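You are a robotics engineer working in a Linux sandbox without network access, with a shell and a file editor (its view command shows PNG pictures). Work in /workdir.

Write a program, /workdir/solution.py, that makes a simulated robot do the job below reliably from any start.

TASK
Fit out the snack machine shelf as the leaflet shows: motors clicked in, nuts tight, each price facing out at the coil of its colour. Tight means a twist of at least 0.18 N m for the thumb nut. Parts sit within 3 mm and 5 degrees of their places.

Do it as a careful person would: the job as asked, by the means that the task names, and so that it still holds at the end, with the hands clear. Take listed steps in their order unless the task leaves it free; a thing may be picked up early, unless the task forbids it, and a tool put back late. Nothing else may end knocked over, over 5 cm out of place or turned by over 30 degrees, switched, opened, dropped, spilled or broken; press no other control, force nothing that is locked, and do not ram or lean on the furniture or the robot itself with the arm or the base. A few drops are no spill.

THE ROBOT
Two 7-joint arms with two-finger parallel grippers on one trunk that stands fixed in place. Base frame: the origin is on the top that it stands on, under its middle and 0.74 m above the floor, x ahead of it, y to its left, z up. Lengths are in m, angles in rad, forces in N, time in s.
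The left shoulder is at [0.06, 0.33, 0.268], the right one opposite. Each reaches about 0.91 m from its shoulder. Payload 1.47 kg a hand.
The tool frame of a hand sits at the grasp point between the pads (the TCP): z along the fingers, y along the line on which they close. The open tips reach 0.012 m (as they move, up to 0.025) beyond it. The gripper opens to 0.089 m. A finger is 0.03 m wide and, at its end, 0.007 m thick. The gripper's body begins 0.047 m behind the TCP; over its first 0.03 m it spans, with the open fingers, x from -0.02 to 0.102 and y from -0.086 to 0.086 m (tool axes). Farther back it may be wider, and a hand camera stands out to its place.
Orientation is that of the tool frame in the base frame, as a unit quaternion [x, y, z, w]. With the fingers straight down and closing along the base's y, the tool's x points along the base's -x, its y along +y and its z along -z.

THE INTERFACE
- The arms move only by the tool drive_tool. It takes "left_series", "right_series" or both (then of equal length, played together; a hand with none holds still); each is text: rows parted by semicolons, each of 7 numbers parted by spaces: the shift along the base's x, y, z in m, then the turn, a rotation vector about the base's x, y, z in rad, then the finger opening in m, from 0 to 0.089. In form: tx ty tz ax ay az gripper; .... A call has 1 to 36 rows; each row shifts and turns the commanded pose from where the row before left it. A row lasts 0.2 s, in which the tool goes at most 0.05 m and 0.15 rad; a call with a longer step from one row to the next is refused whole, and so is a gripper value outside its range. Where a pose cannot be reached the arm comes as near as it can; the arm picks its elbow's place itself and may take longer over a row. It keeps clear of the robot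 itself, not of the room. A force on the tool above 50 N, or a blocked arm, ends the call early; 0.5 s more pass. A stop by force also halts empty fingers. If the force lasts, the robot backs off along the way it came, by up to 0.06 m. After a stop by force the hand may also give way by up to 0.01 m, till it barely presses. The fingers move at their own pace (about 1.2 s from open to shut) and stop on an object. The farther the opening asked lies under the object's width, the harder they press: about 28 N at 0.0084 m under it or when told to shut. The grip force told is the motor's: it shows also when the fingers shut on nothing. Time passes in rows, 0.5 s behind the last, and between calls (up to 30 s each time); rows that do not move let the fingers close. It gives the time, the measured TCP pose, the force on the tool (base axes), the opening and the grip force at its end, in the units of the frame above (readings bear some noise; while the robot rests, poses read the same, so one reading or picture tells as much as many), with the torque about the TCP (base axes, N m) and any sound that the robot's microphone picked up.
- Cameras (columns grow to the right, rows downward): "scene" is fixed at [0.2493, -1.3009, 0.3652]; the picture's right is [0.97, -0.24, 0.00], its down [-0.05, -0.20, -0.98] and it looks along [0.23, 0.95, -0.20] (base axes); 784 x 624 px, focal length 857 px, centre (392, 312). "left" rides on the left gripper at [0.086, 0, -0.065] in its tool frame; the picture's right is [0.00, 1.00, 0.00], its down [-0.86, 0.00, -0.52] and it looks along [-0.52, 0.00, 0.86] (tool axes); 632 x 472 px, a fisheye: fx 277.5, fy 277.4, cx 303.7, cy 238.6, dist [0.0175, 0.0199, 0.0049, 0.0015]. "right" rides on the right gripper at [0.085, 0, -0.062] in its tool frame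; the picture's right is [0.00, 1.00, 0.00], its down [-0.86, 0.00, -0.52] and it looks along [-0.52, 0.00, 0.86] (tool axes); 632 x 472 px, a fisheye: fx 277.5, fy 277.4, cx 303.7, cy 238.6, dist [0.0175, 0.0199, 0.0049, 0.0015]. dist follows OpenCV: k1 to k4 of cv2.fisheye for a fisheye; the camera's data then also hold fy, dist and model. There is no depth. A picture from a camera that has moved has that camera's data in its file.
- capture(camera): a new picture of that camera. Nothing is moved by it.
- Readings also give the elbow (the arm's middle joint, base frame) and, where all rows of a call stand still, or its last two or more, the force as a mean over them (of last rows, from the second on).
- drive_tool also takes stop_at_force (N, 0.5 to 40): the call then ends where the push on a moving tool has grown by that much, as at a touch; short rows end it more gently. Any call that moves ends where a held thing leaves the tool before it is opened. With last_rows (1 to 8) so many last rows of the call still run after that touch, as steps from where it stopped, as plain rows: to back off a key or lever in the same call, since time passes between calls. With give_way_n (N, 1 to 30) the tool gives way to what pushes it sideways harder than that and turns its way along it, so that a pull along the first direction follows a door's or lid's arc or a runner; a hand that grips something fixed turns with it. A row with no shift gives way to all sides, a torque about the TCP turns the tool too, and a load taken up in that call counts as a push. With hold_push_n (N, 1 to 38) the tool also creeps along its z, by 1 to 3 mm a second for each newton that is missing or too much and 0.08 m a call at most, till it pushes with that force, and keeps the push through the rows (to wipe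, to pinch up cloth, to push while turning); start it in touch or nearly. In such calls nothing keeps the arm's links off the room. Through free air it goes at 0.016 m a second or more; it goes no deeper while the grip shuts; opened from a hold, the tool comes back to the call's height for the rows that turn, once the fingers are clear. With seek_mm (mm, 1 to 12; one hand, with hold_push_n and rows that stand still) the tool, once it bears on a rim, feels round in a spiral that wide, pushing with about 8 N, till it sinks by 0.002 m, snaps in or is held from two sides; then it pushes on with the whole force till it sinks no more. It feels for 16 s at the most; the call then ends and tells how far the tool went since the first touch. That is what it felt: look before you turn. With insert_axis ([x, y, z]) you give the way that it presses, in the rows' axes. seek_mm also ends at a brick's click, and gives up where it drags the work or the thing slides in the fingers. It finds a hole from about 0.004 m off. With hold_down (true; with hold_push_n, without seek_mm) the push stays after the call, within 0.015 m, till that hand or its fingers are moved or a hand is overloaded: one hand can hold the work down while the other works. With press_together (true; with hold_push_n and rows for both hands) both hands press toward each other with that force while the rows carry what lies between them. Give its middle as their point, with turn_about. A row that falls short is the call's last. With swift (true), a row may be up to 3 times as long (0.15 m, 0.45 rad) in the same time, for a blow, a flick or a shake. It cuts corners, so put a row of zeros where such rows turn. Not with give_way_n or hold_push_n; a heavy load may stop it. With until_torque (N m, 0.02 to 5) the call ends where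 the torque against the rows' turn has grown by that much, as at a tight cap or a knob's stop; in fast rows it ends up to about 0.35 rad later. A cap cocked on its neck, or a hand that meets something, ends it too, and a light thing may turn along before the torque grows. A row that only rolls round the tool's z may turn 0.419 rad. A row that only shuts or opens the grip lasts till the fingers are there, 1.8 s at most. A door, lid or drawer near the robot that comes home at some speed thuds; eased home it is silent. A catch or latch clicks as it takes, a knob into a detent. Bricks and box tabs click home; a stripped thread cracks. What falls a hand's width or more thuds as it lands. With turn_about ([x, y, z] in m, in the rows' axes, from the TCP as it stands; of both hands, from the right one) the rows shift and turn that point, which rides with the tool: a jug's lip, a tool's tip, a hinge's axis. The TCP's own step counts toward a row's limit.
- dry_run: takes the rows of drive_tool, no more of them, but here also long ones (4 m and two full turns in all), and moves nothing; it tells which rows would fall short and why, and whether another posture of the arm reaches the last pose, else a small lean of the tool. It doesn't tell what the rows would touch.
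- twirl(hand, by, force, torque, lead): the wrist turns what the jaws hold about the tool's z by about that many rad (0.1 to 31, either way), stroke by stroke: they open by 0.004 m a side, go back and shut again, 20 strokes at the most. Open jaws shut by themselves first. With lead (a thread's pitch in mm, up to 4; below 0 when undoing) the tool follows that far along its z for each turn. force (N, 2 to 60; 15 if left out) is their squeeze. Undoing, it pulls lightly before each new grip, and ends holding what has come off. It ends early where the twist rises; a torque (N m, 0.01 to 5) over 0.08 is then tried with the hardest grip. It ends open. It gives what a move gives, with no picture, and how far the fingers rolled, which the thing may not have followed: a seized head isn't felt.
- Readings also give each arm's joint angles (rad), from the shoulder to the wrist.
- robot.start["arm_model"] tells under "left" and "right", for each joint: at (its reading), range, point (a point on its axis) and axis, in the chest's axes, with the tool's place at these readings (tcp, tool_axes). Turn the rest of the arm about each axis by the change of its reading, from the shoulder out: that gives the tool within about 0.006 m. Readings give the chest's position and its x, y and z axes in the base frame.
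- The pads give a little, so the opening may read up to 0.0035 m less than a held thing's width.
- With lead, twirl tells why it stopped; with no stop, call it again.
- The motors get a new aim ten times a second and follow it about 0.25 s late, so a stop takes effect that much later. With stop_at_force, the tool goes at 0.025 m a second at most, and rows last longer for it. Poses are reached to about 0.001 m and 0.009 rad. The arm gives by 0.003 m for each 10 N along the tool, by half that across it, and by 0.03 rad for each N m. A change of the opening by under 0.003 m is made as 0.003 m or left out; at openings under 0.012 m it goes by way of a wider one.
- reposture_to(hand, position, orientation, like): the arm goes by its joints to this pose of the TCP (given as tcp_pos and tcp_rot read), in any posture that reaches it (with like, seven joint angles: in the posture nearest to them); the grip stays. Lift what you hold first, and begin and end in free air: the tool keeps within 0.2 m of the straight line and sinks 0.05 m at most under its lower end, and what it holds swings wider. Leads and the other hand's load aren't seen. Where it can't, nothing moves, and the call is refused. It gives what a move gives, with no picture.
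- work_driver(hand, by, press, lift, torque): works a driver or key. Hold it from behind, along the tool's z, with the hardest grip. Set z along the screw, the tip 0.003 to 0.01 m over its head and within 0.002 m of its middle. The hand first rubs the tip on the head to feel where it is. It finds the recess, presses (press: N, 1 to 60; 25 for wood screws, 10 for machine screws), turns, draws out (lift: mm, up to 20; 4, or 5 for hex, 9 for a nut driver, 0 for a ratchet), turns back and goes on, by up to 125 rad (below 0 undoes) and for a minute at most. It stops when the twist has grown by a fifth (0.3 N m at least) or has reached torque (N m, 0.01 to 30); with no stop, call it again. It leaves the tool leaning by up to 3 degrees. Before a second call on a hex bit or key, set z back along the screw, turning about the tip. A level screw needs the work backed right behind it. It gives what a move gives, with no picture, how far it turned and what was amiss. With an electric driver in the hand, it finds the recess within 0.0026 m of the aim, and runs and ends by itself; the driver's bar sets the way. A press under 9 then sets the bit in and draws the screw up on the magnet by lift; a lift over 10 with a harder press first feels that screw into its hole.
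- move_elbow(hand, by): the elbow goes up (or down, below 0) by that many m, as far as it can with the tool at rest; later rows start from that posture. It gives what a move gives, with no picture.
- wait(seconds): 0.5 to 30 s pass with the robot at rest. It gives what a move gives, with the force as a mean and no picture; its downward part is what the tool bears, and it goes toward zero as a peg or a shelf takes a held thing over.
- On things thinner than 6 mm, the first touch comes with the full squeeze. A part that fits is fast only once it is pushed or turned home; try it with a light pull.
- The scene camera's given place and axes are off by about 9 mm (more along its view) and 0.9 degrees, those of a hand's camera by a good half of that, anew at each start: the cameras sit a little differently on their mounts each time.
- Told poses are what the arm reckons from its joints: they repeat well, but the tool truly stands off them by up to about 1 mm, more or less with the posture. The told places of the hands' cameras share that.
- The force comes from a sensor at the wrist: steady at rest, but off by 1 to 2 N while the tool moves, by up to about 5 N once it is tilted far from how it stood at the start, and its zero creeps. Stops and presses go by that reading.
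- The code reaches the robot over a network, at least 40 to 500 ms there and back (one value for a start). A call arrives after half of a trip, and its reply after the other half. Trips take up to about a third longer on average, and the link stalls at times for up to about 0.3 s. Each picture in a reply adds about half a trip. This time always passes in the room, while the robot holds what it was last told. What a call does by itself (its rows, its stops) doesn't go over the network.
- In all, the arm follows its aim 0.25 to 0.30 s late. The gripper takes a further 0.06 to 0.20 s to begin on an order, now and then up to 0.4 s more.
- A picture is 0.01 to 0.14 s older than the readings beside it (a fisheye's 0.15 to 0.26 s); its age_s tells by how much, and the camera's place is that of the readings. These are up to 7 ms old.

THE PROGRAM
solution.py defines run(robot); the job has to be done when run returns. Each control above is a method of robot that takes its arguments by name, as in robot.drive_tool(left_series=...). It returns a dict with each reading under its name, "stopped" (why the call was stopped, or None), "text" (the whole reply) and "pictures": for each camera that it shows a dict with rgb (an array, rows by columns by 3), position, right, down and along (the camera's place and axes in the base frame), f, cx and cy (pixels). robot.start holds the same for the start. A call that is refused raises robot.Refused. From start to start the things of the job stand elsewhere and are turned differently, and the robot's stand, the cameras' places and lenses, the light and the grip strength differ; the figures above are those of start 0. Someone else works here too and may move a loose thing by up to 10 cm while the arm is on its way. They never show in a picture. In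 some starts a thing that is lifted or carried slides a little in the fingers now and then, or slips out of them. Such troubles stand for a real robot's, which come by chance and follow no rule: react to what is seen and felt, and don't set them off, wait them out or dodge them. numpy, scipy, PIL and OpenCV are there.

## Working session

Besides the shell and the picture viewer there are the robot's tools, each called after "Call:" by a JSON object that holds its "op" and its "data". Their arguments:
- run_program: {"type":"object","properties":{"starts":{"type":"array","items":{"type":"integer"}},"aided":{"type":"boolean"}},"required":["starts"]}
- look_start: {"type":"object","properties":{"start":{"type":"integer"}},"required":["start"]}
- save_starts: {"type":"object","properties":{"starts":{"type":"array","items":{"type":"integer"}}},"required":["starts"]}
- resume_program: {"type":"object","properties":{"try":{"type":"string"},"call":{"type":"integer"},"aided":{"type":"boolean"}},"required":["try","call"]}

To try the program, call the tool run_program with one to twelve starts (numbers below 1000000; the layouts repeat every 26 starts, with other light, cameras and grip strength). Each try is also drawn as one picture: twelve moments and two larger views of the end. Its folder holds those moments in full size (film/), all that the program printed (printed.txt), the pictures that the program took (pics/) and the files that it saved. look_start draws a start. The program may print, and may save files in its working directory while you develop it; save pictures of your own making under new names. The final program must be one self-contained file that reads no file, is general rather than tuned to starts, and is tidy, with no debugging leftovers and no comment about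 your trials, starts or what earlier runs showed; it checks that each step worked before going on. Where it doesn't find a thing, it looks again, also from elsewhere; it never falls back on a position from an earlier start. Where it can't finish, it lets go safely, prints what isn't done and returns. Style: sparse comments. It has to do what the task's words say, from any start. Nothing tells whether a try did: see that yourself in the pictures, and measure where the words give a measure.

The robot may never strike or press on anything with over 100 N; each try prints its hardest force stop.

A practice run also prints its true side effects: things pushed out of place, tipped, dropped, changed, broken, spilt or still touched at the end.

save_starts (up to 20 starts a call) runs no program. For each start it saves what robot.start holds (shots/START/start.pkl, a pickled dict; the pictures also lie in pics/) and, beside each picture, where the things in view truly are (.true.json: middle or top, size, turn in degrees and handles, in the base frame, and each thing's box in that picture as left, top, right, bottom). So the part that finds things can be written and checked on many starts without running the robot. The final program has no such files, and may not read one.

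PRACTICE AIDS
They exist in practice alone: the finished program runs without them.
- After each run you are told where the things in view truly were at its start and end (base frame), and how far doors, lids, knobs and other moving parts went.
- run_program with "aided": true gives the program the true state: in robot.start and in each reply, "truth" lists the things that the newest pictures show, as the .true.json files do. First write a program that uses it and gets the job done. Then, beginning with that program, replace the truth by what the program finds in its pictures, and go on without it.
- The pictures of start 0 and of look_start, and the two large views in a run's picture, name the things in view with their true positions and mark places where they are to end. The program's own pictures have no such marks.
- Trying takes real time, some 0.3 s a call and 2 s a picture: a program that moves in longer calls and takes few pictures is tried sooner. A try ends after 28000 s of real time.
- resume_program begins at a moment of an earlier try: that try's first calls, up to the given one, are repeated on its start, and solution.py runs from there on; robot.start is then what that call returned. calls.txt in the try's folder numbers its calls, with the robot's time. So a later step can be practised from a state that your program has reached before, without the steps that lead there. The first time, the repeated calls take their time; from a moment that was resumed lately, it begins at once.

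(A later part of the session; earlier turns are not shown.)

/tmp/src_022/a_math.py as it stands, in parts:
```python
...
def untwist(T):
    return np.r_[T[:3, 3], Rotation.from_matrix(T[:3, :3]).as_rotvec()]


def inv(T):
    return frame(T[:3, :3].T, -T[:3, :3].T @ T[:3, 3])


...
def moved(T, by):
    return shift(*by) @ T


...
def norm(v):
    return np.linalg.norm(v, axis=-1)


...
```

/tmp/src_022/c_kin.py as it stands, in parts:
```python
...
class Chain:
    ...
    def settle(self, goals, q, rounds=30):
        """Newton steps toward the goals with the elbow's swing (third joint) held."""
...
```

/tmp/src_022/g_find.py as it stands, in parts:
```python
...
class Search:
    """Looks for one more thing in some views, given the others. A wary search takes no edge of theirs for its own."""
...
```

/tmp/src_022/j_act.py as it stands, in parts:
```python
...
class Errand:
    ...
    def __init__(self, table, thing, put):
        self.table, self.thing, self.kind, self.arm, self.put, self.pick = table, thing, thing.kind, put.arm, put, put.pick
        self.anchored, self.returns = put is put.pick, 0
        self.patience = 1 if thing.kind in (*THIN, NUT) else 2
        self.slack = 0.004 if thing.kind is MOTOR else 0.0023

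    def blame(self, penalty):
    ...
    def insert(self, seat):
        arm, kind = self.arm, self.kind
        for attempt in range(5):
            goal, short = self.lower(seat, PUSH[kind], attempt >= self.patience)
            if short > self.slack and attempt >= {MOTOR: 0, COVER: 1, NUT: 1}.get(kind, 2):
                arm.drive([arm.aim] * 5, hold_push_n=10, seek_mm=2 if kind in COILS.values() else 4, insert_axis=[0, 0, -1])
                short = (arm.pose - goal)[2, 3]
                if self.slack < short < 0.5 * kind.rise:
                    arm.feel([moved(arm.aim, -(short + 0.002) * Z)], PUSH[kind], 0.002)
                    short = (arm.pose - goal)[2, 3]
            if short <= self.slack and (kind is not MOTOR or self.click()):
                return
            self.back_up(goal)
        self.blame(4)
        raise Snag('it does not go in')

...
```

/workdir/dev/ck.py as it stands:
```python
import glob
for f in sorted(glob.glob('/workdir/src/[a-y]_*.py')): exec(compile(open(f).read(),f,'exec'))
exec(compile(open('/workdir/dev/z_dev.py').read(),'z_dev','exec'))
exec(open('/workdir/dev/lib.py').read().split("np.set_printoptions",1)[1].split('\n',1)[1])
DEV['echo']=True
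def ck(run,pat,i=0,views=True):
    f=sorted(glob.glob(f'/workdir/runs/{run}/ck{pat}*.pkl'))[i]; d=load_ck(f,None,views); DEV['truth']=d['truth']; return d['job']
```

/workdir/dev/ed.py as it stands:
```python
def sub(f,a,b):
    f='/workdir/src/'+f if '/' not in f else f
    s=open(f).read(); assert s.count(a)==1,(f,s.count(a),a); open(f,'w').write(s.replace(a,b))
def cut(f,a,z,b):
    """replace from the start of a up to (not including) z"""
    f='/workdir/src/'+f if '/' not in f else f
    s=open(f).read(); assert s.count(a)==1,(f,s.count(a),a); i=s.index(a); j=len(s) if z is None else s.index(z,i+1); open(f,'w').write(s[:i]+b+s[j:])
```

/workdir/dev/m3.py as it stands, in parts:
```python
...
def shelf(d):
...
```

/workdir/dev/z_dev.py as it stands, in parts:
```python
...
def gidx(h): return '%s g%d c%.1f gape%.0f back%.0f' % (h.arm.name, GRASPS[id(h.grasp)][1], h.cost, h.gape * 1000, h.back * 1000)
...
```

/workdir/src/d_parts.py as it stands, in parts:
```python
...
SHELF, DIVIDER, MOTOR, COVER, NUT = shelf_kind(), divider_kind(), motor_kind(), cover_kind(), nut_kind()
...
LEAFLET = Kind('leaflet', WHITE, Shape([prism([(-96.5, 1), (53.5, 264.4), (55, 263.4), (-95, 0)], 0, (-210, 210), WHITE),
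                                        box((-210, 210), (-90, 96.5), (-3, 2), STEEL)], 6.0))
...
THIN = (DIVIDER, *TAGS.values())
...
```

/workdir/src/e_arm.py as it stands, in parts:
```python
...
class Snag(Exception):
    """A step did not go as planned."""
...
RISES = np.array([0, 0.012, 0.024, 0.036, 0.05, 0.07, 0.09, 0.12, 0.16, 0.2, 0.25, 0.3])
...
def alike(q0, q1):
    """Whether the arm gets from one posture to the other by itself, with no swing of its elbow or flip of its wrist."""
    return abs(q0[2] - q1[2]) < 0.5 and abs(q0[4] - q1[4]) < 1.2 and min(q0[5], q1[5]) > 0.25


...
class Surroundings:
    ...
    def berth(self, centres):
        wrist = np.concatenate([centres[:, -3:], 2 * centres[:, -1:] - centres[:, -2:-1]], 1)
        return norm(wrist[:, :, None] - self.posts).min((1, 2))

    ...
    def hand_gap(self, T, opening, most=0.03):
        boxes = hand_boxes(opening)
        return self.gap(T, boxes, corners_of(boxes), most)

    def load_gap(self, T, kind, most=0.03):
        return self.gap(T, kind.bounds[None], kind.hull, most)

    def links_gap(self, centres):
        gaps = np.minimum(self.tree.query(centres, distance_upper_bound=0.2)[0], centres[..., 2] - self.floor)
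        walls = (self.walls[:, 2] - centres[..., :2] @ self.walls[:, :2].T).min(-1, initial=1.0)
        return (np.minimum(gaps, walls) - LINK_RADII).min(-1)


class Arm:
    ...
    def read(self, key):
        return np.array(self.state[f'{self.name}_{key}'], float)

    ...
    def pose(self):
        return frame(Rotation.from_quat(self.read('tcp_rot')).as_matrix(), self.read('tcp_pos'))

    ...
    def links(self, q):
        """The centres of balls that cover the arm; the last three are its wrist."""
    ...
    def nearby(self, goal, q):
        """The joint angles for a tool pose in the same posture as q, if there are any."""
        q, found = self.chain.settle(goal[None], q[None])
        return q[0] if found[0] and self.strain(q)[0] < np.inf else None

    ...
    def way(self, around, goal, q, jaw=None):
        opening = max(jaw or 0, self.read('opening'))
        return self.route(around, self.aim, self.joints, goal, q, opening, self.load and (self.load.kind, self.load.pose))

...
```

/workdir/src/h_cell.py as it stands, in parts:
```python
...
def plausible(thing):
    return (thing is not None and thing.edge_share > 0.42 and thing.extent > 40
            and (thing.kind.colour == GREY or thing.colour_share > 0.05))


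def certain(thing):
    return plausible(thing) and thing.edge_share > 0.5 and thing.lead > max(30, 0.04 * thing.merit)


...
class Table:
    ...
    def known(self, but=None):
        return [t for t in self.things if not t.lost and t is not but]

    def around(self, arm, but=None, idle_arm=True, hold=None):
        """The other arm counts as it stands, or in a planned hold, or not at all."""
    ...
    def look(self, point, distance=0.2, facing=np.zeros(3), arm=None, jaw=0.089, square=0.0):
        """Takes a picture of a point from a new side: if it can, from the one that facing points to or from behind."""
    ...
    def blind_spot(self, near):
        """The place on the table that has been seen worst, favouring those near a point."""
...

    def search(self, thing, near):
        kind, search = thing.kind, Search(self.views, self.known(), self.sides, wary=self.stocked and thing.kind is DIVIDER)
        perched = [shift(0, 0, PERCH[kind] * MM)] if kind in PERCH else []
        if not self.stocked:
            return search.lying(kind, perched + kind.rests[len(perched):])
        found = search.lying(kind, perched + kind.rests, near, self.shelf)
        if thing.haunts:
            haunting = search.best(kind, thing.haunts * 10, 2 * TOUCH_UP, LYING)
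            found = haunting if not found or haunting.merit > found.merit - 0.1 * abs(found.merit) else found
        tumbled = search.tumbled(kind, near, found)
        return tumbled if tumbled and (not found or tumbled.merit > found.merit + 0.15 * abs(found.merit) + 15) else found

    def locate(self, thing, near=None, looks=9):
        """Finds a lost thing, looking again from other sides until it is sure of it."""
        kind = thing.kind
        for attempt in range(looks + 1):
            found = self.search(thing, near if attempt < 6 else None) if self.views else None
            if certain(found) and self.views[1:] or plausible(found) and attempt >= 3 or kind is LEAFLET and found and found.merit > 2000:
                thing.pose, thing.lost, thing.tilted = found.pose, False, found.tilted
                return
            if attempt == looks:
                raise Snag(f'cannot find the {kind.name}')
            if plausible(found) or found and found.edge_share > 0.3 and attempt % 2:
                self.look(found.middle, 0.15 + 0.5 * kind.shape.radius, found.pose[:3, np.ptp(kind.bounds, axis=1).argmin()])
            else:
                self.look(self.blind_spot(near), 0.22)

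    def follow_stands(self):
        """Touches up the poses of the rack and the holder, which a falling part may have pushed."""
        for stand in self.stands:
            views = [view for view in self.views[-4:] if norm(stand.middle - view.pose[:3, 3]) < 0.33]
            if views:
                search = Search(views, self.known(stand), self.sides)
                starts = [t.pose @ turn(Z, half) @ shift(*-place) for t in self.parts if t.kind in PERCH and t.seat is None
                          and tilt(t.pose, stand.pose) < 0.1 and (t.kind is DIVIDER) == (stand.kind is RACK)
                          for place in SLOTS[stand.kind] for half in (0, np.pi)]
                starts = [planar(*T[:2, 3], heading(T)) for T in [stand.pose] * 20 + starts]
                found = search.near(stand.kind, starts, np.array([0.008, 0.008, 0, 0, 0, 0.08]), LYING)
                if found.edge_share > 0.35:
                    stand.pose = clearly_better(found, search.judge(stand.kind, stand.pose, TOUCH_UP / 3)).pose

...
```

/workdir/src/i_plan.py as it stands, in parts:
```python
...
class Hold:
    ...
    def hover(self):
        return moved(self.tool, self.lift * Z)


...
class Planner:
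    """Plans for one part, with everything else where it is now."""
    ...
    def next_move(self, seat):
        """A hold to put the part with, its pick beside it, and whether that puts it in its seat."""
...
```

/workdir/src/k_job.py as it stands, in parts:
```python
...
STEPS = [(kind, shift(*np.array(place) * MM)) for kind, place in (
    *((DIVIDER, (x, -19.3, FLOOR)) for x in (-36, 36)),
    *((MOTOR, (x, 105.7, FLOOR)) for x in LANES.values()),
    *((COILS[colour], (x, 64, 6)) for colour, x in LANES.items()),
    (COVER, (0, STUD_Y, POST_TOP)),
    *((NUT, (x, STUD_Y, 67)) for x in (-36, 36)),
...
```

View /workdir/v/a.png

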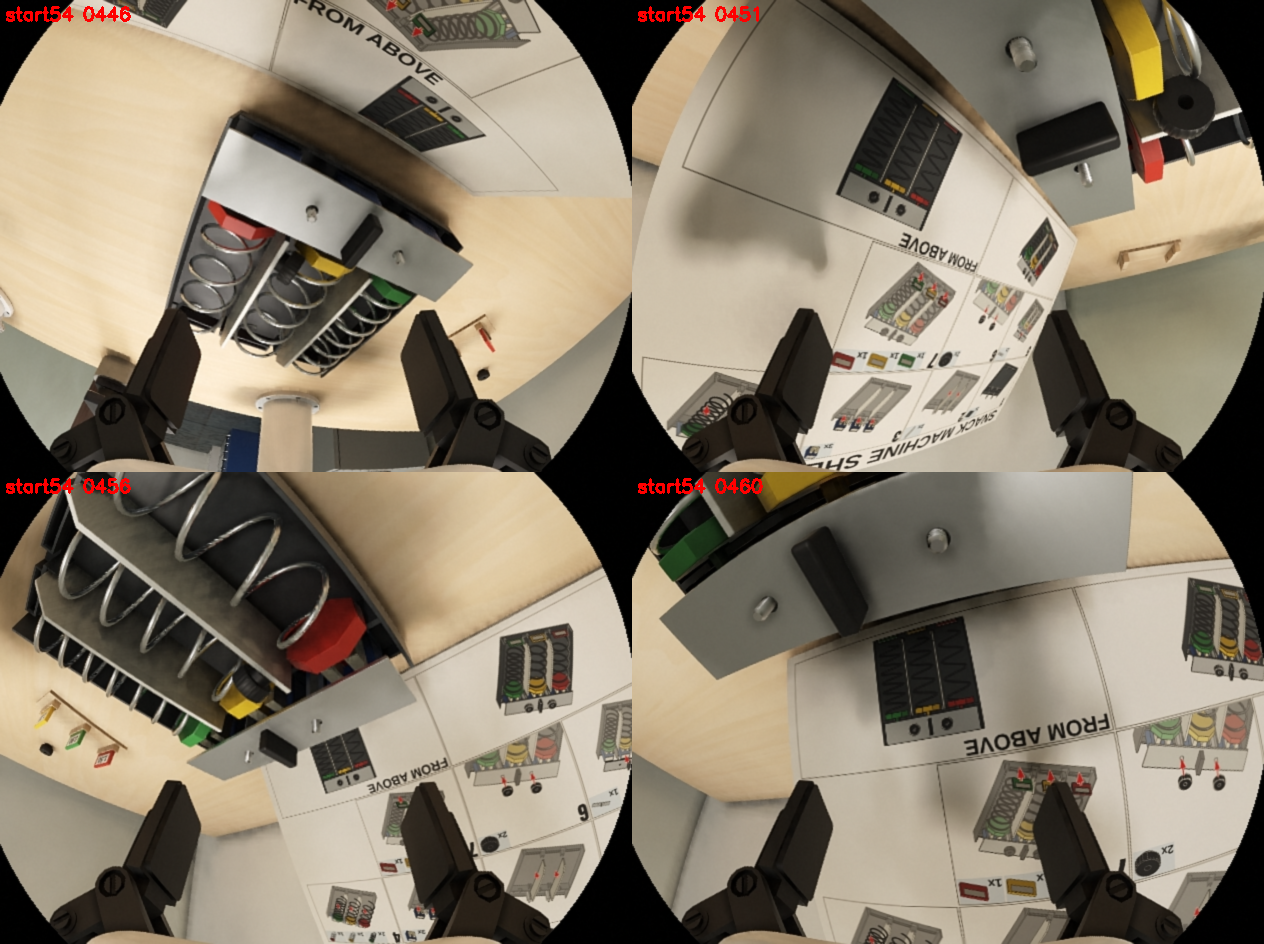

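```bash
cd /workdir && cat src/g_find.py
```

```text
# ---------------------------------------------------------------- finding things

WORK_AREA = (-0.3, -1.0), (1.05, 0.65)
# Per colour, against the table's: warmth, its rise with shade, its spread, greenness, its spread, range of lightness.
PALETTE = np.array([
    (0.0, 0.28, 0.035, 0.002, 0.012, -0.3, 0.15), (-0.27, 0.04, 0.03, -0.03, 0.01, -1.9, -0.35),
    (-0.2, 0.03, 0.035, -0.03, 0.01, -2.2, -1.0), (-0.065, 0.07, 0.035, -0.01, 0.012, -0.7, -0.05),
    (-0.23, 0.13, 0.04, -0.02, 0.014, -0.5, 0.15), (-0.17, 0.15, 0.05, -0.02, 0.014, -0.5, 0.25),
    (0.0, 0.2, 0.06, 0.01, 0.014, -1.0, 0.1), (-0.95, 0.2, 0.13, -0.115, 0.02, -1.4, -0.2),
    (0.85, 0.0, 0.11, -0.36, 0.05, -1.4, -0.4), (1.0, 0.0, 0.13, 0.36, 0.06, -1.1, -0.2),
    (-0.03, 0.0, 0.1, 0.46, 0.08, -1.5, -0.4)], np.float32)


def tints(pixels, wood):
    """How well each pixel matches each colour, as eight times its log odds against the best."""
    r, g, b = np.log((pixels + 10) / (wood + 10)).astype(np.float32).T[:, :, None]
    warm, rise, warm_spread, green, green_spread, low, high = PALETTE.T
    light = (r + g + b) / 3
    blur = 1 + np.clip(-light, 0, 1.2)
    off = (((r - b - warm + rise * np.maximum(light, -1.2)) / (warm_spread * blur)) ** 2
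           + ((g - (r + b) / 2 - green) / (green_spread * blur)) ** 2
           + ((light - np.clip(light, low, high)) / 0.25) ** 2)
    odds = -4 * np.log1p(off / 5) - 0.5 * np.log(warm_spread * green_spread * (high - low + 0.5))
    odds[:, GREY] = np.maximum(odds[:, GREY], odds[:, STEEL] - 0.5)  # grey looks colder where it faces the lamps
    return np.clip(8 * (odds - odds.max(1, keepdims=True)), -127, 0).astype(np.int8)


def grain(image):
    """The strength and direction of edges as the cosine and sine of twice their angle, sharp to blurred."""
    gx, gy = (cv2.Sobel(image, cv2.CV_32F, *order, scale=0.25) for order in ((1, 0), (0, 1)))
    xx, yy, xy = (gx * gx).sum(2), (gy * gy).sum(2), (gx * gy).sum(2)
    field = np.dstack([xx - yy, 2 * xy]) / (xx + yy + 250)[..., None]
    field = cv2.resize(field, None, fx=0.5, fy=0.5, interpolation=cv2.INTER_AREA)
    return [(cv2.GaussianBlur(field, (0, 0), blur) * blur).reshape(-1, 2).astype(np.float16) for blur in (0.8, 1.8, 4)]


def ground(view, height=0.0):
    """Where each ray of a view meets a level plane."""
    T = view.pose
    rays = view.camera.rays @ T[:3, :3].T
    return T[:2, 3] + rays[:, :2] * ((height - T[2, 3]) / np.minimum(rays[:, 2:], -0.01))


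def develop(view, bare):
    """Reads a view's colours against those of the table, which may show in the bare cells."""
    pixels = cv2.resize(view.image, None, fx=0.5, fy=0.5, interpolation=cv2.INTER_AREA).reshape(-1, 3).astype(np.float32)
    r, g, b = np.log(pixels + 10).T
    wooden = bare & (pixels[:, 1] > 110) & (np.abs(r - b - 0.33) < 0.17) & (np.abs(g - (r + b) / 2 - 0.04) < 0.08)
    if wooden.sum() > 2500 or view.camera.wood is None:
        view.camera.wood = np.median(pixels[wooden if wooden.any() else bare], axis=0)
    view.tints, view.edges = tints(pixels, view.camera.wood), grain(view.image)


def overhead(view, grid):
    """For a level grid of points: their cells in a view, their distances and the edges there as seen from above."""
    P = carry(inv(view.pose), grid).astype(np.float32)
    pixels = view.camera.project(P)
    cells = view.camera.cells(pixels)
    across = np.sqrt(view.edges[0][cells] @ np.complex64((1, 1j)))
    dy, dx = ((d @ np.complex64((1, -1j)) * across).real for d in np.gradient(pixels, axis=(0, 1)))
    return cells, norm(P), np.abs(across) ** 2 * np.exp(2j * np.arctan2(dy, dx))


def table_sides(views, bases):
    """The four sides of the table top, each as an outward normal and its distance from the origin."""
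    step = 0.005
    grid = np.dstack(np.meshgrid(np.arange(-0.6, 1.5, step), np.arange(-1.5, 1.2, step), 0.0))
    votes, field, weight = 0, 0, 0.1
    for view in views:
        cells, far, edges = overhead(view, grid)
        odds, trust = view.tints / 8, (view.scenery([])[1][cells] != UNSEEN) / far ** 2
        votes = votes + trust * np.tanh((odds[:, WOOD] - np.delete(odds, [WOOD, IVORY, GREY], 1).max(1)) / 2)[cells]
        field, weight = field + trust * edges, weight + trust
    rows, columns = np.nonzero(np.abs(field / weight)[5:-5, 5:-5] > 0.05) + np.array([[5], [5]])
    points, field, wooden = grid[rows, columns, :2], (field / weight)[rows, columns], votes / weight > 0.3

    def side(normal):
        right, up = np.round(4 * normal).astype(int)
        strength = np.clip((field * np.conj(normal @ (1, 1j)) ** 2).real, 0, 0.16) * wooden[rows - up, columns - right]
        profile = np.convolve(np.bincount(((points @ normal + 2.5) * 1000).astype(int), strength, 5000), np.ones(12), 'same')
        profile[:int(((bases @ normal).max() + 2.54) * 1000)] = 0
        last = np.flatnonzero(profile >= 0.45 * profile.max()).max()
        return *normal, (last - 30 + profile[last - 30:last + 1].argmax()) / 1000 - 2.5, profile.max()

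    options = np.array([[side(n) for n in ring(1, 4, phase=phase)] for phase in np.arange(0, 1, 1 / 120)])
    return options[options[..., 3].sum(1).argmax(), :, :3]


def within(sides, points, margin=0.0):
    return (points[..., :2] @ sides[:, :2].T < sides[:, 2] - margin).all(-1)


def nudged(poses, centre, steps):
    """Poses shifted and turned, each about its own copy of a point."""
    turns = Rotation.from_rotvec(steps[:, 3:]).as_matrix()
    arms, out = poses[:, :3, :3] @ centre, poses.copy()
    out[:, :3, :3] = turns @ poses[:, :3, :3]
    out[:, :3, 3] += steps[:, :3] + arms - out[:, :3, :3] @ centre
    return out


def apart(kind, A, B):
    """How far two poses of a kind differ, as the largest shift of its corners."""
    corners = corners_of(kind.bounds[None])
    return min(norm(carry(A, corners) - carry(B @ twin, corners)).max() for twin in kind.twins)


def outlines(view, depth, colour):
    """The cells along the edges of known things."""
    depth, colour = (a.reshape(view.camera.grid_shape) for a in (depth, colour))
    jumps = [cv2.morphologyEx(a, cv2.MORPH_GRADIENT, np.ones((2, 2), np.uint8)) for a in (depth, colour)]
    return ((jumps[0] > 0.04 * depth) | (jumps[1] > 0)).ravel()


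class Search:
    """Looks for one more thing in some views, given the others. A wary search takes no edge of theirs for its own."""

    def __init__(self, views, others, sides, arm=None, wary=False):
        self.views, self.others, self.sides, self.arm = views, others, sides, arm
        self.random, self.layers = np.random.default_rng(0), []
        for view in views:
            depth, colour = view.scenery(others)
            known = (colour != UNSEEN) & ((depth < 9) | within(sides, ground(view)))
            behind = np.take_along_axis(view.tints, np.where(known, colour, 0)[:, None].astype(int), 1)
            gain = np.tanh((view.tints - np.maximum(behind, -32).astype(np.float32)) / 24) * known[:, None]
            if wary:
                gain[depth < 9, GREY] *= 0.3
                depth[outlines(view, depth, colour)] = 0
            self.layers.append((view, depth, gain.astype(np.float16)))

    def seeds(self, kind, heights, count, near=None):
        """Places where the kind's colour shows and is not yet accounted for."""
        step = kind.mark_size / 3
        low, high = WORK_AREA if near is None else (near[:2] - 0.16, near[:2] + 0.16)
        grid = np.stack(np.meshgrid(heights, *(np.arange(a, b, step) for a, b in zip(low, high)), indexing='ij'), -1)
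        points = grid.reshape(-1, 3)[:, [1, 2, 0]]
        total, weight = np.zeros(len(points)), np.full(len(points), 3.0)
        for view, depth, gain in self.layers:
            P = carry(inv(view.pose), points)
            cells = view.camera.cells(view.camera.project(P))
            trust = (norm(P) < depth[cells] + 0.004) / (norm(P) ** 2 + 0.05)
            total, weight = total + trust * np.maximum(gain[cells, kind.colour], 0), weight + trust
        merit = (within(self.sides, points) * (total / weight) ** 2).reshape(grid.shape[:3])
        merit = np.array([cv2.GaussianBlur(level, (0, 0), 1.3) for level in merit]).ravel()
        found = []
        while len(found) < count and merit.max() > (0.15 * found[0][1] if found else 0.002):
            found.append((points[merit.argmax()], merit.max()))
            merit[norm(points - found[-1][0]) < 1.5 * kind.mark_size] = -1
        return [point for point, _ in found]

    def traces(self, kind, rest, count, near=None):
        """Poses at which the edges of the kind's top show, for things that are much like the table in colour."""
        step, points = 0.003, carry(rest, kind.shape.points)
        top = points[:, 2] > points[:, 2].max() - 0.5 * MM
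        height, runs = points[top, 2].mean(), kind.shape.tangents[top] @ rest[:3, :3].T
        low, high = (WORK_AREA if near is None else (near[:2] - 0.25, near[:2] + 0.25))
        grid = np.dstack(np.meshgrid(*(np.arange(a, b, step) for a, b in zip(low, high)), height))
        field, weight = 0, 3.0
        for view, depth, _ in self.layers:
            cells, far, lines = overhead(view, grid)
            trust = (far < depth[cells]) / (far ** 2 + 0.05)
            field, weight = field + trust * lines, weight + trust
        field = field / weight * within(self.sides, grid)
        radius = int(norm(points[:, :2]).max() / step) + 2
        best, yaws, found = np.full(field.shape, -np.inf), np.zeros(field.shape), []
        for yaw in np.radians(np.arange(0, 360, 4)):
            columns, rows = np.round(carry(turn(Z, yaw), points[top])[:, :2] / step).astype(int).T + radius
            stencil = np.zeros((2 * radius + 1, 2 * radius + 1), complex)
            np.add.at(stencil, (rows, columns), -(unit(runs) @ (1, 1j, 0) * np.exp(1j * yaw)) ** 2)
            merit = sum(cv2.filter2D(part(field).astype(np.float32), -1, part(stencil).astype(np.float32))
                        for part in (np.real, np.imag))
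            yaws[merit > best], best = yaw, np.maximum(merit, best)
        for _ in range(count):
            row, column = np.unravel_index(best.argmax(), best.shape)
            centre = planar(*grid[row, column, :2], yaws[row, column])
            found += [centre @ turn(Z, half) @ rest for half in (0, np.pi)]
            best[max(row - 3, 0):row + 4, max(column - 3, 0):column + 4] = -1
        return found

    def rough(self, kind, poses, slack):
        """A quick merit for many poses, blind to what a thing hides of itself."""
        shape, merit = kind.shape, np.zeros(len(poses))
        every, each = len(shape.patches) // 110 + 1, len(shape.points) // 110 + 1
        faces, colours = shape.patches[::every], shape.patch_colours[::every]
        lines = np.vstack([shape.points[::each], shape.wire[::2]])
        tangents = np.vstack([shape.tangents[::each], shape.wire_runs[::2]])
        points = np.vstack([faces, lines, lines + tangents * 2 * MM]).astype(np.float32)
        sides, sharp = shape.sides[::each], shape.sharp[::each]
        for view, depth, gain in self.layers:
            T = (view.origin(self.arm) @ poses).astype(np.float32)
            eye = -np.einsum('nd,ndk->nk', T[:, :3, 3], T[:, :3, :3])
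            P = points @ T[:, :3, :3].transpose(0, 2, 1) + T[:, None, :3, 3]
            far, pixels = np.sqrt(np.einsum('nkd,nkd->nk', P, P)), view.camera.project(P)
            cells = view.camera.cells(pixels[:, :-len(lines)])
            seen = far[:, :-len(lines)] < depth[cells] + 0.004
            a, b = len(faces), len(faces) + len(lines)
            facing = np.maximum(eye @ shape.patch_normals[::every].T - (faces * shape.patch_normals[::every]).sum(1), 0)
            area = facing / far[:, :a] ** 3 * every * (2 * shape.step * view.camera.focal[0]) ** 2
            turned = sum(eye @ n.T > (n * shape.points[::each]).sum(1) for n in (sides[:, 0], sides[:, 1]))
            length = np.c_[np.where(turned == 1, 1, 0.4 * (turned == 2) * sharp) * each * shape.step,
                           np.full((len(poses), len(shape.wire[::2])), 0.012)] / (2 * MM)
            u, v = np.moveaxis(pixels[:, b:] - pixels[:, a:b], -1, 0)
            field = view.edges[np.searchsorted((1.5, 5), slack * view.camera.focal[0] / np.median(far[:, 0]))][cells[:, a:]]
            match = ((v * v - u * u) * field[..., 0] - 2 * u * v * field[..., 1]) / (np.hypot(u, v) + 1e-6)
            merit += (0.004 / kind.mark_size * (seen[:, :a] * area * gain[cells[:, :a], colours]).sum(1)
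                      + (seen[:, a:] * length * match).sum(1)) * view.weight(kind, T)
        return merit

    def climb(self, kind, poses, spread, keep):
        """Random ascent from many poses; gives the best ones that differ from each other."""
        slack = max(spread[:3].max(), 0.5 * spread[3:].max() * kind.shape.radius)
        merit = np.concatenate([self.rough(kind, poses[i:i + 500], slack) for i in range(0, len(poses), 500)])
        scales = np.geomspace(1, 0.0006 / slack, int(2.6 * np.log(slack / 0.0004)) + 1)
        for scale, count in zip(scales, np.geomspace(90, 10, len(scales))):
            poses = self.distinct(kind, poses, merit, max(count, keep))
            tries = int(np.clip(300 / len(poses), 10, 40))
            steps = self.random.normal(size=(len(poses), tries, 6)) * spread * scale
            steps[:, 0] = 0
            trials = nudged(np.repeat(poses, tries, 0), kind.mark, steps.reshape(-1, 6))
            merit = self.rough(kind, trials, slack * scale).reshape(len(poses), tries)
            poses, merit = trials[np.arange(len(poses)) * tries + merit.argmax(1)], merit.max(1)
        return self.distinct(kind, poses, merit, keep)

    @staticmethod
    def distinct(kind, poses, merit, count):
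        marks = corners_of(kind.bounds[None])[[0, 3, 5, 6]] if len(kind.twins) < 3 else np.array([(0, 0, 0), (0, 0, 0.02)])
        marks = marks @ poses[:, :3, :3].transpose(0, 2, 1) + poses[:, None, :3, 3]
        chosen, merit = [], merit.copy()
        while len(chosen) < count and merit.max() > -np.inf:
            chosen.append(merit.argmax())
            merit[norm(marks - marks[chosen[-1]]).max(1) < min(0.35 * kind.mark_size, 0.012)] = -np.inf
        return poses[chosen]

    def judge(self, kind, pose, freedom, reaches=(3, 2, 1.5)):
        """Fits a thing to the edges; gives it with its merit and the share of its edges and colour that show."""
        thing = Thing(kind, pose)
        thing.arm = self.arm
        sightings = [Sighting(thing, view, depth) for view, depth, _ in self.layers]
        fit(sightings, {thing: freedom}, reaches)
        sums = np.zeros(4)
        for s, (view, depth, gain) in zip(sightings, self.layers):
            T = view.seen(thing)
            cells, depths, colours = view.camera.cast(kind.shape.solids, T)
            front = depths < depth[cells] + 0.002
            sums += np.r_[s.support(), 4 * gain[cells[front], colours[front]].sum(dtype=float), 4 * front.sum()] * view.weight(kind, T)
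        thing.merit = sums[0] - 0.3 * sums[1] + 0.004 / kind.mark_size * sums[2]
        thing.edge_share, thing.colour_share, thing.extent = sums[0] / (sums[1] + 8), sums[2] / (sums[3] + 30), sums[1]
        return thing

    def near(self, kind, poses, spread, freedom, keep=3):
        """The likeliest thing near any of the poses."""
        things = [self.judge(kind, pose, freedom) for pose in [*self.climb(kind, np.array(poses), spread, keep), poses[0]]]
        return max(things, key=lambda t: t.merit)

    def slide(self, thing, axis, span, freedom):
        """Settles a thing along an axis on which its long edges tell nothing."""
        kind, steps = thing.kind, np.arange(span[0], span[1] + 0.1, 1.5) * MM
        trials = [self.judge(kind, moved(thing.pose, step * axis), freedom, (2, 1.5)) for step in steps]
        merits = np.array([t.merit for t in trials])
        weights = np.exp((merits - merits.max()) / (2 + 0.015 * abs(merits.max())))
        best = trials[merits.argmax()]
        along = np.array([(t.middle - best.middle) @ axis for t in trials])
        return self.judge(kind, moved(best.pose, np.average(along, weights=weights * (np.abs(along) < 4 * MM)) * axis), freedom, (2, 1.5))

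    def buried(self, kind, pose):
        points = carry(pose, kind.shape.patches[::5])
        return any(t.kind.shape.inside(carry(inv(t.placed), points)).mean() > 0.2 for t in self.others)

    def best(self, kind, poses, spread, freedom):
        """The same, with its lead over the ways to mistake it."""
        first = self.near(kind, poses, spread, freedom, 4)
        others = [moved(T, (0, 0, kind.foot(first.pose) - kind.foot(T))) for T in first.pose @ np.reshape(kind.mixups, (-1, 4, 4))]
        others = self.climb(kind, np.array(others), spread / 3, len(others)) if others else []
        things = sorted([first] + [self.judge(kind, pose, freedom) for pose in others], key=lambda t: -t.merit)
        things[0].lead = things[0].merit - (things[1].merit if things[1:] else 0)
        return things[0]

    def guesses(self, kind, rests, near, lifts=(0,)):
        if kind.colour == GREY:
            poses = [pose for rest in rests for lift in lifts for pose in self.traces(kind, moved(rest, lift * Z), 30, near)]
            return [pose for pose in poses if not self.buried(kind, pose)], 0.004, 0.03
        heights = np.unique(np.round([carry(rest, kind.mark)[2] + lift for rest in rests for lift in lifts], 2))
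        step = np.clip(0.012 / kind.shape.radius, 0.12, 0.3)
        poses = [planar(*seed[:2], yaw) @ moved(rest, (*-mark[:2], min(lifts, key=lambda lift: abs(mark[2] + lift - seed[2]))))
                 for seed in self.seeds(kind, heights, 4, near) for yaw in np.arange(0, 2 * np.pi / len(kind.twins), step)
                 for rest in rests for mark in [carry(rest, kind.mark)]]
        return poses, 0.3 * kind.mark_size, 0.7 * step

    def lying(self, kind, rests, near=None, shelf=None):
        """The likeliest thing of a kind that lies in one of the given ways, on the table or on the shelf."""
        poses, slack, swing = self.guesses(kind, rests, near)
        if shelf:
            poses = [moved(T, FLOOR * MM * Z * (np.abs(carry(inv(shelf.pose) @ T, kind.shape.middle)[:2]) < (0.11, 0.125)).all())
                     for T in poses]
        return self.best(kind, poses, np.array([slack, slack, 0, 0, 0, swing]), LYING) if poses else None

    def tumbled(self, kind, near, lying):
        """The likeliest thing of a kind in any pose, as when it has fallen onto others."""
        poses, slack, swing = self.guesses(kind, kind.rests, near, (0.01, 0.03, 0.05))
        poses = np.repeat([*poses, *[lying.pose] * 20] if lying else poses, 4, axis=0)
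        if not len(poses):
            return None
        poses = nudged(poses, kind.mark, self.random.normal(size=(len(poses), 6)) * (0, 0, 0.004, 0.3, 0.3, 0))
        found = self.best(kind, poses, np.array([slack, slack, slack, 0.15, 0.15, max(swing, 0.1)]), FREE)
        found.tilted = True
        return found if kind.foot(found.pose) > -0.003 else None
```

```bash
cd /workdir && cat > /tmp/e.py <<'EOF'
exec(open('/workdir/dev/ed.py').read())
sub('j_act.py','''        self.patience = 1 if thing.kind in (*THIN, NUT) else 2
        self.slack = 0.004 if thing.kind is MOTOR else 0.0023
''','''        self.patience = 1 if thing.kind in THIN else 3 if thing.kind is NUT else 2
        self.slack = {MOTOR: 0.004, NUT: 0.0015}.get(thing.kind, 0.0023)
''')
sub('j_act.py',"{MOTOR: 0, COVER: 1, NUT: 1}","{MOTOR: 0, NUT: 0, COVER: 1}")
sub('h_cell.py','''    def search(self, thing, near):
        kind, search = thing.kind, Search(self.views, self.known(), self.sides, wary=self.stocked and thing.kind is DIVIDER)
''','''    def search(self, thing, near, ghosts):
        kind = thing.kind
        search = Search(self.views, self.known() + ghosts, self.sides, wary=self.stocked and kind is DIVIDER)
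''')
cut('h_cell.py','    def locate(self','    def follow_stands','''    def locate(self, thing, near=None, looks=11):
        """Finds a lost thing, looking again from other sides until it is sure of it. Ghosts are what misled it."""
        kind, doubted, ghosts = thing.kind, [], []
        for attempt in range(looks + 1):
            found = self.search(thing, near if attempt < 7 else None, ghosts) if self.views else None
            if found and not plausible(found) and sum(norm(place - found.middle) < 0.025 for place in doubted) > 1:
                ghosts.append(found)
                found = self.search(thing, near, ghosts)
            if certain(found) and self.views[1:] or plausible(found) and attempt >= 3 or kind is LEAFLET and found and found.merit > 2000:
                thing.pose, thing.lost, thing.tilted = found.pose, False, found.tilted
                return
            if attempt == looks:
                raise Snag(f'cannot find the {kind.name}')
            doubted += [found.middle] if found else []
            if plausible(found) or found and found.edge_share > 0.3 and attempt % 2:
                self.look(found.middle, 0.15 + 0.5 * kind.shape.radius, found.pose[:3, np.ptp(kind.bounds, axis=1).argmin()])
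            else:
                self.look(self.blind_spot(near), 0.22)

''')
EOF
python3 /tmp/e.py; cat > dev/t25.py <<'EOF'
exec(open('/workdir/dev/ck.py').read())
job=ck('025_start54','0460_snap'); tb=job.table
th=[t for t in tb.parts if t.lost][0]; gh=[]
for i in range(5):
    f=tb.search(th,th.middle,gh); gh.append(f)
    if plausible(f): break
th.pose,th.lost,th.tilted=f.pose,False,True
put,final=Planner(tb,th).next_move(tb.shelf.pose@STEPS[9][1]); print(put and (gidx(put.pick),gidx(put),final))
EOF
OMP_NUM_THREADS=1 python3 dev/t25.py;  awk '$1>=116 && $1<=146' runs/025_start68/log.txt | grep -v "snap \(left\|right\)" | cut -c1-150
```

```text
search thumb nut m684 l54 e0.28 c0.79 x398 TILTED ERR [72.0, -43.0, -37.0] yaw-93 tilt 45/0
search thumb nut m419 l47 e0.27 c0.71 x212 TILTED ERR [76.0, -26.0, -47.0] yaw-66 tilt 14/0
search thumb nut m386 l17 e0.32 c0.65 x218 TILTED ERR [80.0, -60.0, -37.0] yaw109 tilt 66/0
search thumb nut m421 l35 e0.44 c0.52 x241 TILTED ERR [-1.0, -0.0, -0.0] yaw-15 tilt 25/71
None
116 t252 c73   . drive l 2r  [423.7, 120.0, 360.1] F [0.0, -0.2, 0.1] op 50.0   
117 t253 c74   . repos r 1r  [434.5, -173.0, 135.0] F [0.8, -0.2, -0.8] op 88.8   
118 t256 c74   . drive r 2r  [434.4, -171.9, 133.4] F [0.8, -0.1, -0.7] op 88.8   
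120 t259 c74 gauge_shelf 0.74 [-0.5, -0.1, 0.0] r[-0.0, -0.0, -0.1] view [ 0.1 -0.   0.1]
120 t259 c74 inspect divider m876 l-1 e0.79 c0.55 x380  ERR [-0.0, 1.0, -1.0] yaw-0 tilt 1/0 off [-0.1 -0.1 -0.7] [-0.1, 0.5, 0.2]
120 t259 c74 ATTEMPT 1 divider
120 t259 c77 PLAN divider final pick left g34 c5.7 gape24 back85 put left g34 c8.2 gape24 back85 lift52 
121 t259 c78   . repos r 1r  [451.0, -343.0, 290.3] F [0.5, 0.0, -0.4] op 88.8   
122 t266 c78   . repos r 1r  [337.6, -490.2, 439.3] F [0.1, 0.2, -0.3] op 88.8   
123 t268 c78   . drive r 2r  [337.6, -490.1, 439.2] F [0.1, 0.3, -0.3] op 88.8   
124 t269 c78   . repos l 1r  [201.0, 73.6, 307.4] F [-0.3, -0.1, 0.4] op 50.0   
125 t272 c78   . repos l 1r  [61.9, 153.5, 227.8] F [-0.5, 0.5, 0.1] op 50.0   
126 t274 c78   . drive l 6r  [21.1, 150.7, 147.8] F [-0.8, 0.8, 0.1] op 50.0   
128 t277 c78 refit True divider [-0.0, -0.0, -0.0] [-0.6  0.6 -0. ] ERR [1.0, 0.0, 0.0] yaw0 tilt 0/0
129 t277 c78   . drive l 1r  [21.2, 150.8, 147.7] F [-0.9, 0.7, 0.0] op 23.9   
130 t279 c78   . drive l 16r {'stop_at_force': 5} [31.7, 163.2, 88.9] F [-0.8, 0.5, 0.0] op 23.9   
131 t283 c78   . drive l 14r {'stop_at_force': 5} [35.1, 166.5, 65.2] F [-0.9, 0.6, 0.1] op 23.9   
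132 t287 c78   . drive l 1r  [35.1, 166.6, 65.0] F [-0.9, 0.7, 0.2] op 4.0   
133 t289 c78   . drive l 3r {'stop_at_force': 14} [34.9, 167.0, 77.3] F [-0.8, 0.6, -0.7] op 4.0   
133 t290 c78 SNAG in bring no clear way
133 t290 c78 ATTEMPT 1 divider
134 t292 c79 SNAG in bring no clear way
134 t292 c79 ATTEMPT 1 divider
135 t294 c79 SNAG in bring no clear way
135 t294 c79 ATTEMPT 1 divider
136 t296 c79 SNAG in bring no clear way
136 t296 c79 ATTEMPT 1 divider
138 t298 c79   . drive l 6r {'stop_at_force': 3} [35.2, 166.4, 65.1] F [-0.7, 0.8, 1.0] op 4.0  stopped in row 6 (left hand): the force on the tool ch
138 t300 c79 LOSE divider
139 t300 c79   . drive l 1r  [35.2, 166.4, 65.1] F [-1.2, 0.8, 0.0] op 23.9   
140 t301 c79   . drive l 8r  [20.2, 150.9, 147.5] F [-0.5, 0.4, 0.1] op 23.9   
141 t303 c79   . drive l 1r  [20.4, 150.7, 147.3] F [-0.8, 0.6, 0.1] op 50.0   
142 t305 c79   . repos l 1r  [20.9, 183.5, 161.7] F [-1.2, 0.7, -0.2] op 50.0   
143 t306 c79   . drive l 2r  [20.8, 183.3, 161.7] F [-1.0, 0.8, -0.3] op 88.8   
145 t310 c86 search divider m239 l2 e0.90 c0.43 x301  ERR [0.0, -0.0, 0.0] yaw-0 tilt 0/0
146 t310 c87   . repos l 1r  [59.8, 172.0, 153.5] F [-0.9, 0.5, 0.7] op 88.8   
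```

```bash
cd /workdir && cat > dev/t26.py <<'EOF'
exec(open('/workdir/dev/ck.py').read())
for run,pat in [a.split(':') for a in sys.argv[1:]]:
    job=ck(run,pat+'_try',views=False); tb=job.table
    e=job.errands[-1]; a=e.arm; put=e.put
    q=a.nearby(put.hover,put.q)
    for idle in (True,False):
        ar=tb.around(a,idle_arm=idle); t=time.time()
        w=a.way(ar,put.hover,q); print(run,'idle',idle,w and len(w),'%.1fs'%(time.time()-t), 'alike',alike(a.joints,q),a.joints,q)
    ar=tb.around(a)
    for nm,T,qq in (('start',a.aim,a.joints),('goal',put.hover,q)):
        print(nm,end=': ')
        for r in RISES:
            W=moved(T,r*Z); q2=a.chain.settle(W[None],qq[None])[0]
            print('%.0f:h%.0f,l%.0f,k%.0f,b%.0f'%(r*1e3,1e3*ar.hand_gap(W,0.004),1e3*ar.load_gap(W@a.load.pose,a.load.kind),1e3*ar.links_gap(a.links(q2))[0],1e3*ar.berth(a.links(q2))[0]),end=' ')
        print()
EOF
OMP_NUM_THREADS=1 python3 dev/t26.py 025_start68:0133 025_start66:0131 025_start69:0140
```

```text
025_start68 idle True None 0.0s alike True [ 1.67 -0.71  0.26  3.07  0.05  1.    2.61] [ 1.09  0.8   0.    1.21 -0.26  1.24  2.01]
025_start68 idle False None 0.0s alike True [ 1.67 -0.71  0.26  3.07  0.05  1.    2.61] [ 1.09  0.8   0.    1.21 -0.26  1.24  2.01]
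start: 0:h26,l0,k12,b444 12:h25,l10,k4,b441 24:h23,l22,k-2,b440 36:h21,l30,k-8,b438 50:h19,l30,k-14,b435 70:h20,l30,k-21,b433 90:h19,l30,k-27,b429 120:h20,l24,k-34,b425 160:h19,l24,k-39,b419 200:h26,l24,k-42,b413 250:h30,l24,k-41,b411 300:h30,l24,k-35,b415 
goal: 0:h30,l21,k75,b317 12:h30,l24,k75,b318 24:h30,l28,k75,b320 36:h30,l30,k75,b321 50:h30,l30,k75,b323 70:h30,l30,k75,b326 90:h30,l30,k75,b328 120:h30,l30,k74,b332 160:h30,l30,k71,b337 200:h30,l30,k70,b340 250:h30,l30,k71,b344 300:h30,l30,k73,b347 
025_start66 idle True None 0.4s alike True [ 1.87 -0.76  0.24  3.1  -0.02  0.98  2.4 ] [ 1.15  0.83  0.    1.16 -0.26  1.26  2.02]
025_start66 idle False None 0.4s alike True [ 1.87 -0.76  0.24  3.1  -0.02  0.98  2.4 ] [ 1.15  0.83  0.    1.16 -0.26  1.26  2.02]
start: 0:h30,l0,k18,b429 12:h30,l9,k12,b425 24:h30,l21,k7,b421 36:h30,l30,k3,b417 50:h30,l30,k-2,b414 70:h30,l30,k-8,b407 90:h30,l30,k-13,b402 120:h30,l30,k-19,b395 160:h30,l30,k-26,b390 200:h30,l30,k-30,b389 250:h30,l30,k-32,b393 300:h30,l30,k-30,b400 
goal: 0:h30,l19,k61,b288 12:h30,l24,k61,b292 24:h30,l28,k61,b295 36:h30,l30,k61,b296 50:h30,l30,k61,b299 70:h30,l30,k61,b303 90:h30,l30,k60,b309 120:h30,l30,k55,b314 160:h30,l30,k48,b324 200:h30,l30,k55,b333 250:h30,l30,k57,b348 300:h30,l30,k59,b362 
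025_start69 idle True None 0.6s alike True [ 1.7  -0.6   0.19  3.02 -0.12  0.88  2.37] [ 0.83  0.39  0.    1.9   0.35  0.85 -1.65]
025_start69 idle False None 0.6s alike True [ 1.7  -0.6   0.19  3.02 -0.12  0.88  2.37] [ 0.83  0.39  0.    1.9   0.35  0.85 -1.65]
start: 0:h29,l0,k31,b445 12:h30,l9,k24,b445 24:h30,l21,k17,b444 36:h30,l30,k12,b444 50:h30,l30,k6,b444 70:h30,l30,k-1,b444 90:h30,l30,k-6,b443 120:h30,l30,k-12,b443 160:h30,l30,k-17,b442 200:h30,l30,k-19,b442 250:h30,l30,k-18,b441 300:h30,l30,k-13,b443 
goal: 0:h30,l20,k139,b429 12:h30,l25,k140,b429 24:h30,l29,k141,b429 36:h30,l30,k141,b429 50:h30,l30,k141,b429 70:h30,l30,k142,b429 90:h30,l30,k143,b429 120:h30,l30,k144,b429 160:h30,l30,k145,b428 200:h30,l30,k170,b427 250:h30,l30,k170,b427 300:h30,l30,k169,b426 
```

```bash
cd /workdir && awk '($1>=74 && $1<=96) || ($1>=255 && $1<=276)' runs/025_start69/log.txt | grep -v "snap \(left\|right\)" | grep -v "search\|calibr" | cut -c1-150; cat > dev/t27.py <<'EOF'
exec(open('/workdir/dev/ck.py').read())
for run,pat in [a.split(':') for a in sys.argv[1:]]:
    job=ck(run,pat+'_try',views=False); tb=job.table
    e=job.errands[-1]; a=e.arm; put=e.put; ar=tb.around(a)
    print(a.name,'now',a.joints,'pick',e.pick.q,'put',put.q,'hover',put.hover[:3,3]*1000,'miss',untwist(inv(put.hover)@a.pose)*1000,'berth',ar.berth(a.links(a.joints)),ar.berth(a.links(put.q)), 'links',ar.links_gap(a.links(a.joints)),ar.hand_gap(a.pose,0.03,0.1))
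EOF
OMP_NUM_THREADS=1 python3 dev/t27.py 025_start69:0084 025_start69:0268
```

```text
74 t142 c65   . repos l 1r  [43.1, 135.8, 147.9] F [0.6, 0.5, 0.8] op 14.4   
75 t143 c65   . drive l 2r  [43.2, 135.7, 147.9] F [0.5, 0.5, 0.6] op 50.4   
77 t146 c65 refit True divider [-0.0, -0.0, -0.1] [-0.4  0.3 -0. ] ERR [1.0, -0.0, -0.0] yaw-1 tilt 0/0
78 t146 c65   . drive l 1r  [43.2, 135.7, 147.9] F [0.6, 0.5, 0.5] op 24.4   
79 t148 c65   . drive l 16r {'stop_at_force': 5} [56.7, 142.4, 88.6] F [0.6, 0.9, 0.3] op 24.4   
80 t152 c65   . drive l 12r {'stop_at_force': 5} [62.8, 144.3, 66.5] F [0.8, 0.7, 0.0] op 24.4   
81 t155 c65   . drive l 1r  [62.8, 144.4, 66.5] F [0.7, 1.0, 0.3] op 4.0   
82 t156 c65   . drive l 3r {'stop_at_force': 14} [63.1, 145.0, 78.7] F [0.4, 0.5, 0.0] op 4.0   
83 t157 c65   . drive l 36r  [354.2, -58.1, 170.1] F [-0.8, 0.2, -0.6] op 4.0   
84 t166 c65   . drive l 7r  [425.0, -151.1, 131.4] F [-1.1, -0.1, -0.7] op 4.0   
84 t168 c65 SNAG in bring the arm fell short
84 t168 c65 ATTEMPT 0 divider
86 t169 c66   . repos l 1r  [287.2, -78.2, 342.2] F [-0.8, -0.1, -1.0] op 4.0   
87 t171 c66   . repos l 1r  [124.1, 32.0, 355.3] F [-0.4, 0.1, -0.2] op 4.0   
88 t173 c66   . repos l 1r  [62.7, 145.2, 201.3] F [0.4, 0.6, 0.3] op 4.0   
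89 t175 c66   . drive l 5r  [63.0, 145.2, 111.4] F [0.4, 0.8, -0.2] op 4.0   
91 t178 c66 gauge_load  [-0.  0.  0.] [-0.0, -0.0, 0.0] ERR [1.0, -0.0, -1.0] yaw0 tilt 0/0
92 t178 c66   . drive l 1r  [62.6, 145.0, 113.0] F [0.5, 0.6, 0.0] op 4.0   
93 t179 c66   . drive l 5r {'stop_at_force': 3} [62.8, 144.9, 96.7] F [0.9, 0.5, -0.2] op 4.0   
94 t181 c66   . drive l 18r {'stop_at_force': 3} [62.5, 144.5, 66.5] F [0.6, 0.3, 0.6] op 4.0  stopped in row 18 (left hand): the force on the tool ch
94 t185 c66 lower short -0.0 off [-0.2  0.4 -0. ]
95 t185 c66   . drive l 1r  [62.5, 144.5, 66.5] F [0.6, 0.4, 0.4] op 24.0   
96 t186 c66   . drive l 8r  [42.3, 135.6, 148.4] F [0.6, 0.4, 0.5] op 24.0   
255 t532 c124   . repos r 1r  [363.1, -463.9, 79.5] F [-0.8, -0.7, 0.1] op 50.4   
256 t534 c124   . drive r 2r  [363.1, -463.5, 79.5] F [-1.0, -0.2, -0.2] op 64.4   
258 t536 c124 refit True motor [-0.0, -0.0, 0.3] [ 0.3 -1.2 -0.1] ERR [-1.0, -2.0, -1.0] yaw0 tilt 90/90
259 t536 c124   . drive r 1r  [363.1, -463.5, 79.5] F [-1.0, -0.1, -0.1] op 64.4   
260 t537 c124   . drive r 6r {'stop_at_force': 5} [372.9, -470.4, 61.1] F [-0.4, -0.2, 0.0] op 64.4   
261 t539 c124   . drive r 13r {'stop_at_force': 5} [383.5, -475.0, 39.8] F [-0.4, 0.0, 0.1] op 64.4   
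262 t542 c124   . drive r 1r  [383.4, -475.1, 39.9] F [-0.4, 0.0, 0.5] op 40.0   
263 t544 c124   . drive r 4r {'stop_at_force': 14} [382.9, -475.2, 51.7] F [-0.7, -0.3, -1.1] op 40.0   
264 t546 c124   . drive r 3r  [383.2, -474.8, 122.0] F [-0.7, -0.7, -1.1] op 40.0   
265 t547 c124   ! reposture_to REFUSED it found no way there; nothing moved
266 t547 c124   . drive r 17r  [318.4, -611.8, 82.6] F [-0.7, -0.3, -1.5] op 40.0   
267 t552 c124   ! reposture_to REFUSED it found no way there; nothing moved
268 t552 c124   . drive r 19r  [319.5, -606.4, 80.3] F [-0.5, 0.0, -1.1] op 40.0   
268 t553 c124 SNAG in bring the arm fell short
268 t553 c124 ATTEMPT 4 motor
270 t554 c124   . repos r 1r  [394.8, -562.8, 238.1] F [-0.4, -0.3, -1.2] op 40.0   
271 t556 c124   . repos r 1r  [395.7, -537.2, 313.4] F [-0.2, -0.2, -1.3] op 40.0   
272 t558 c124   . repos r 1r  [400.6, -529.8, 237.8] F [-0.4, -0.4, -0.6] op 40.0   
273 t559 c124   . repos r 1r  [383.6, -475.8, 73.6] F [-1.4, -0.8, -1.3] op 40.0   
274 t561 c124   . drive r 2r  [383.9, -475.4, 74.1] F [-0.6, -0.3, -1.3] op 40.0   
276 t563 c124 gauge_load  [-0.4 -0.3  0.4] [-0.0, -0.0, 0.0] ERR [1.0, -2.0, -0.0] yaw-1 tilt 90/90
left now [ 3.06 -1.28 -1.61  1.56 -1.11  1.38 -0.81] pick [ 1.76 -0.63  0.    3.09 -0.28  0.86  2.39] put [ 0.85  0.7   0.    1.55  0.34  0.87 -1.62] hover [ 441.2  -172.36  115.4 ] miss [ -2.04  25.95 -17.11 -10.47 -25.95  14.18] berth [0.43] [0.43] links [0.08] 0.08594587675363115
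right now [-3.06 -1.45  1.52  1.96 -1.85 -1.66 -0.36] pick [-0.48  0.05  0.    2.62 -2.84  0.05 -0.28] put [-0.98  0.69  0.    1.86  0.84  1.41 -2.64] hover [ 437.68 -579.71   61.69] miss [ -20.3   -96.83  -72.37  363.45 -925.47 -354.54] berth [0.99] [1.04] links [0.19] 0.05244454698614989
```

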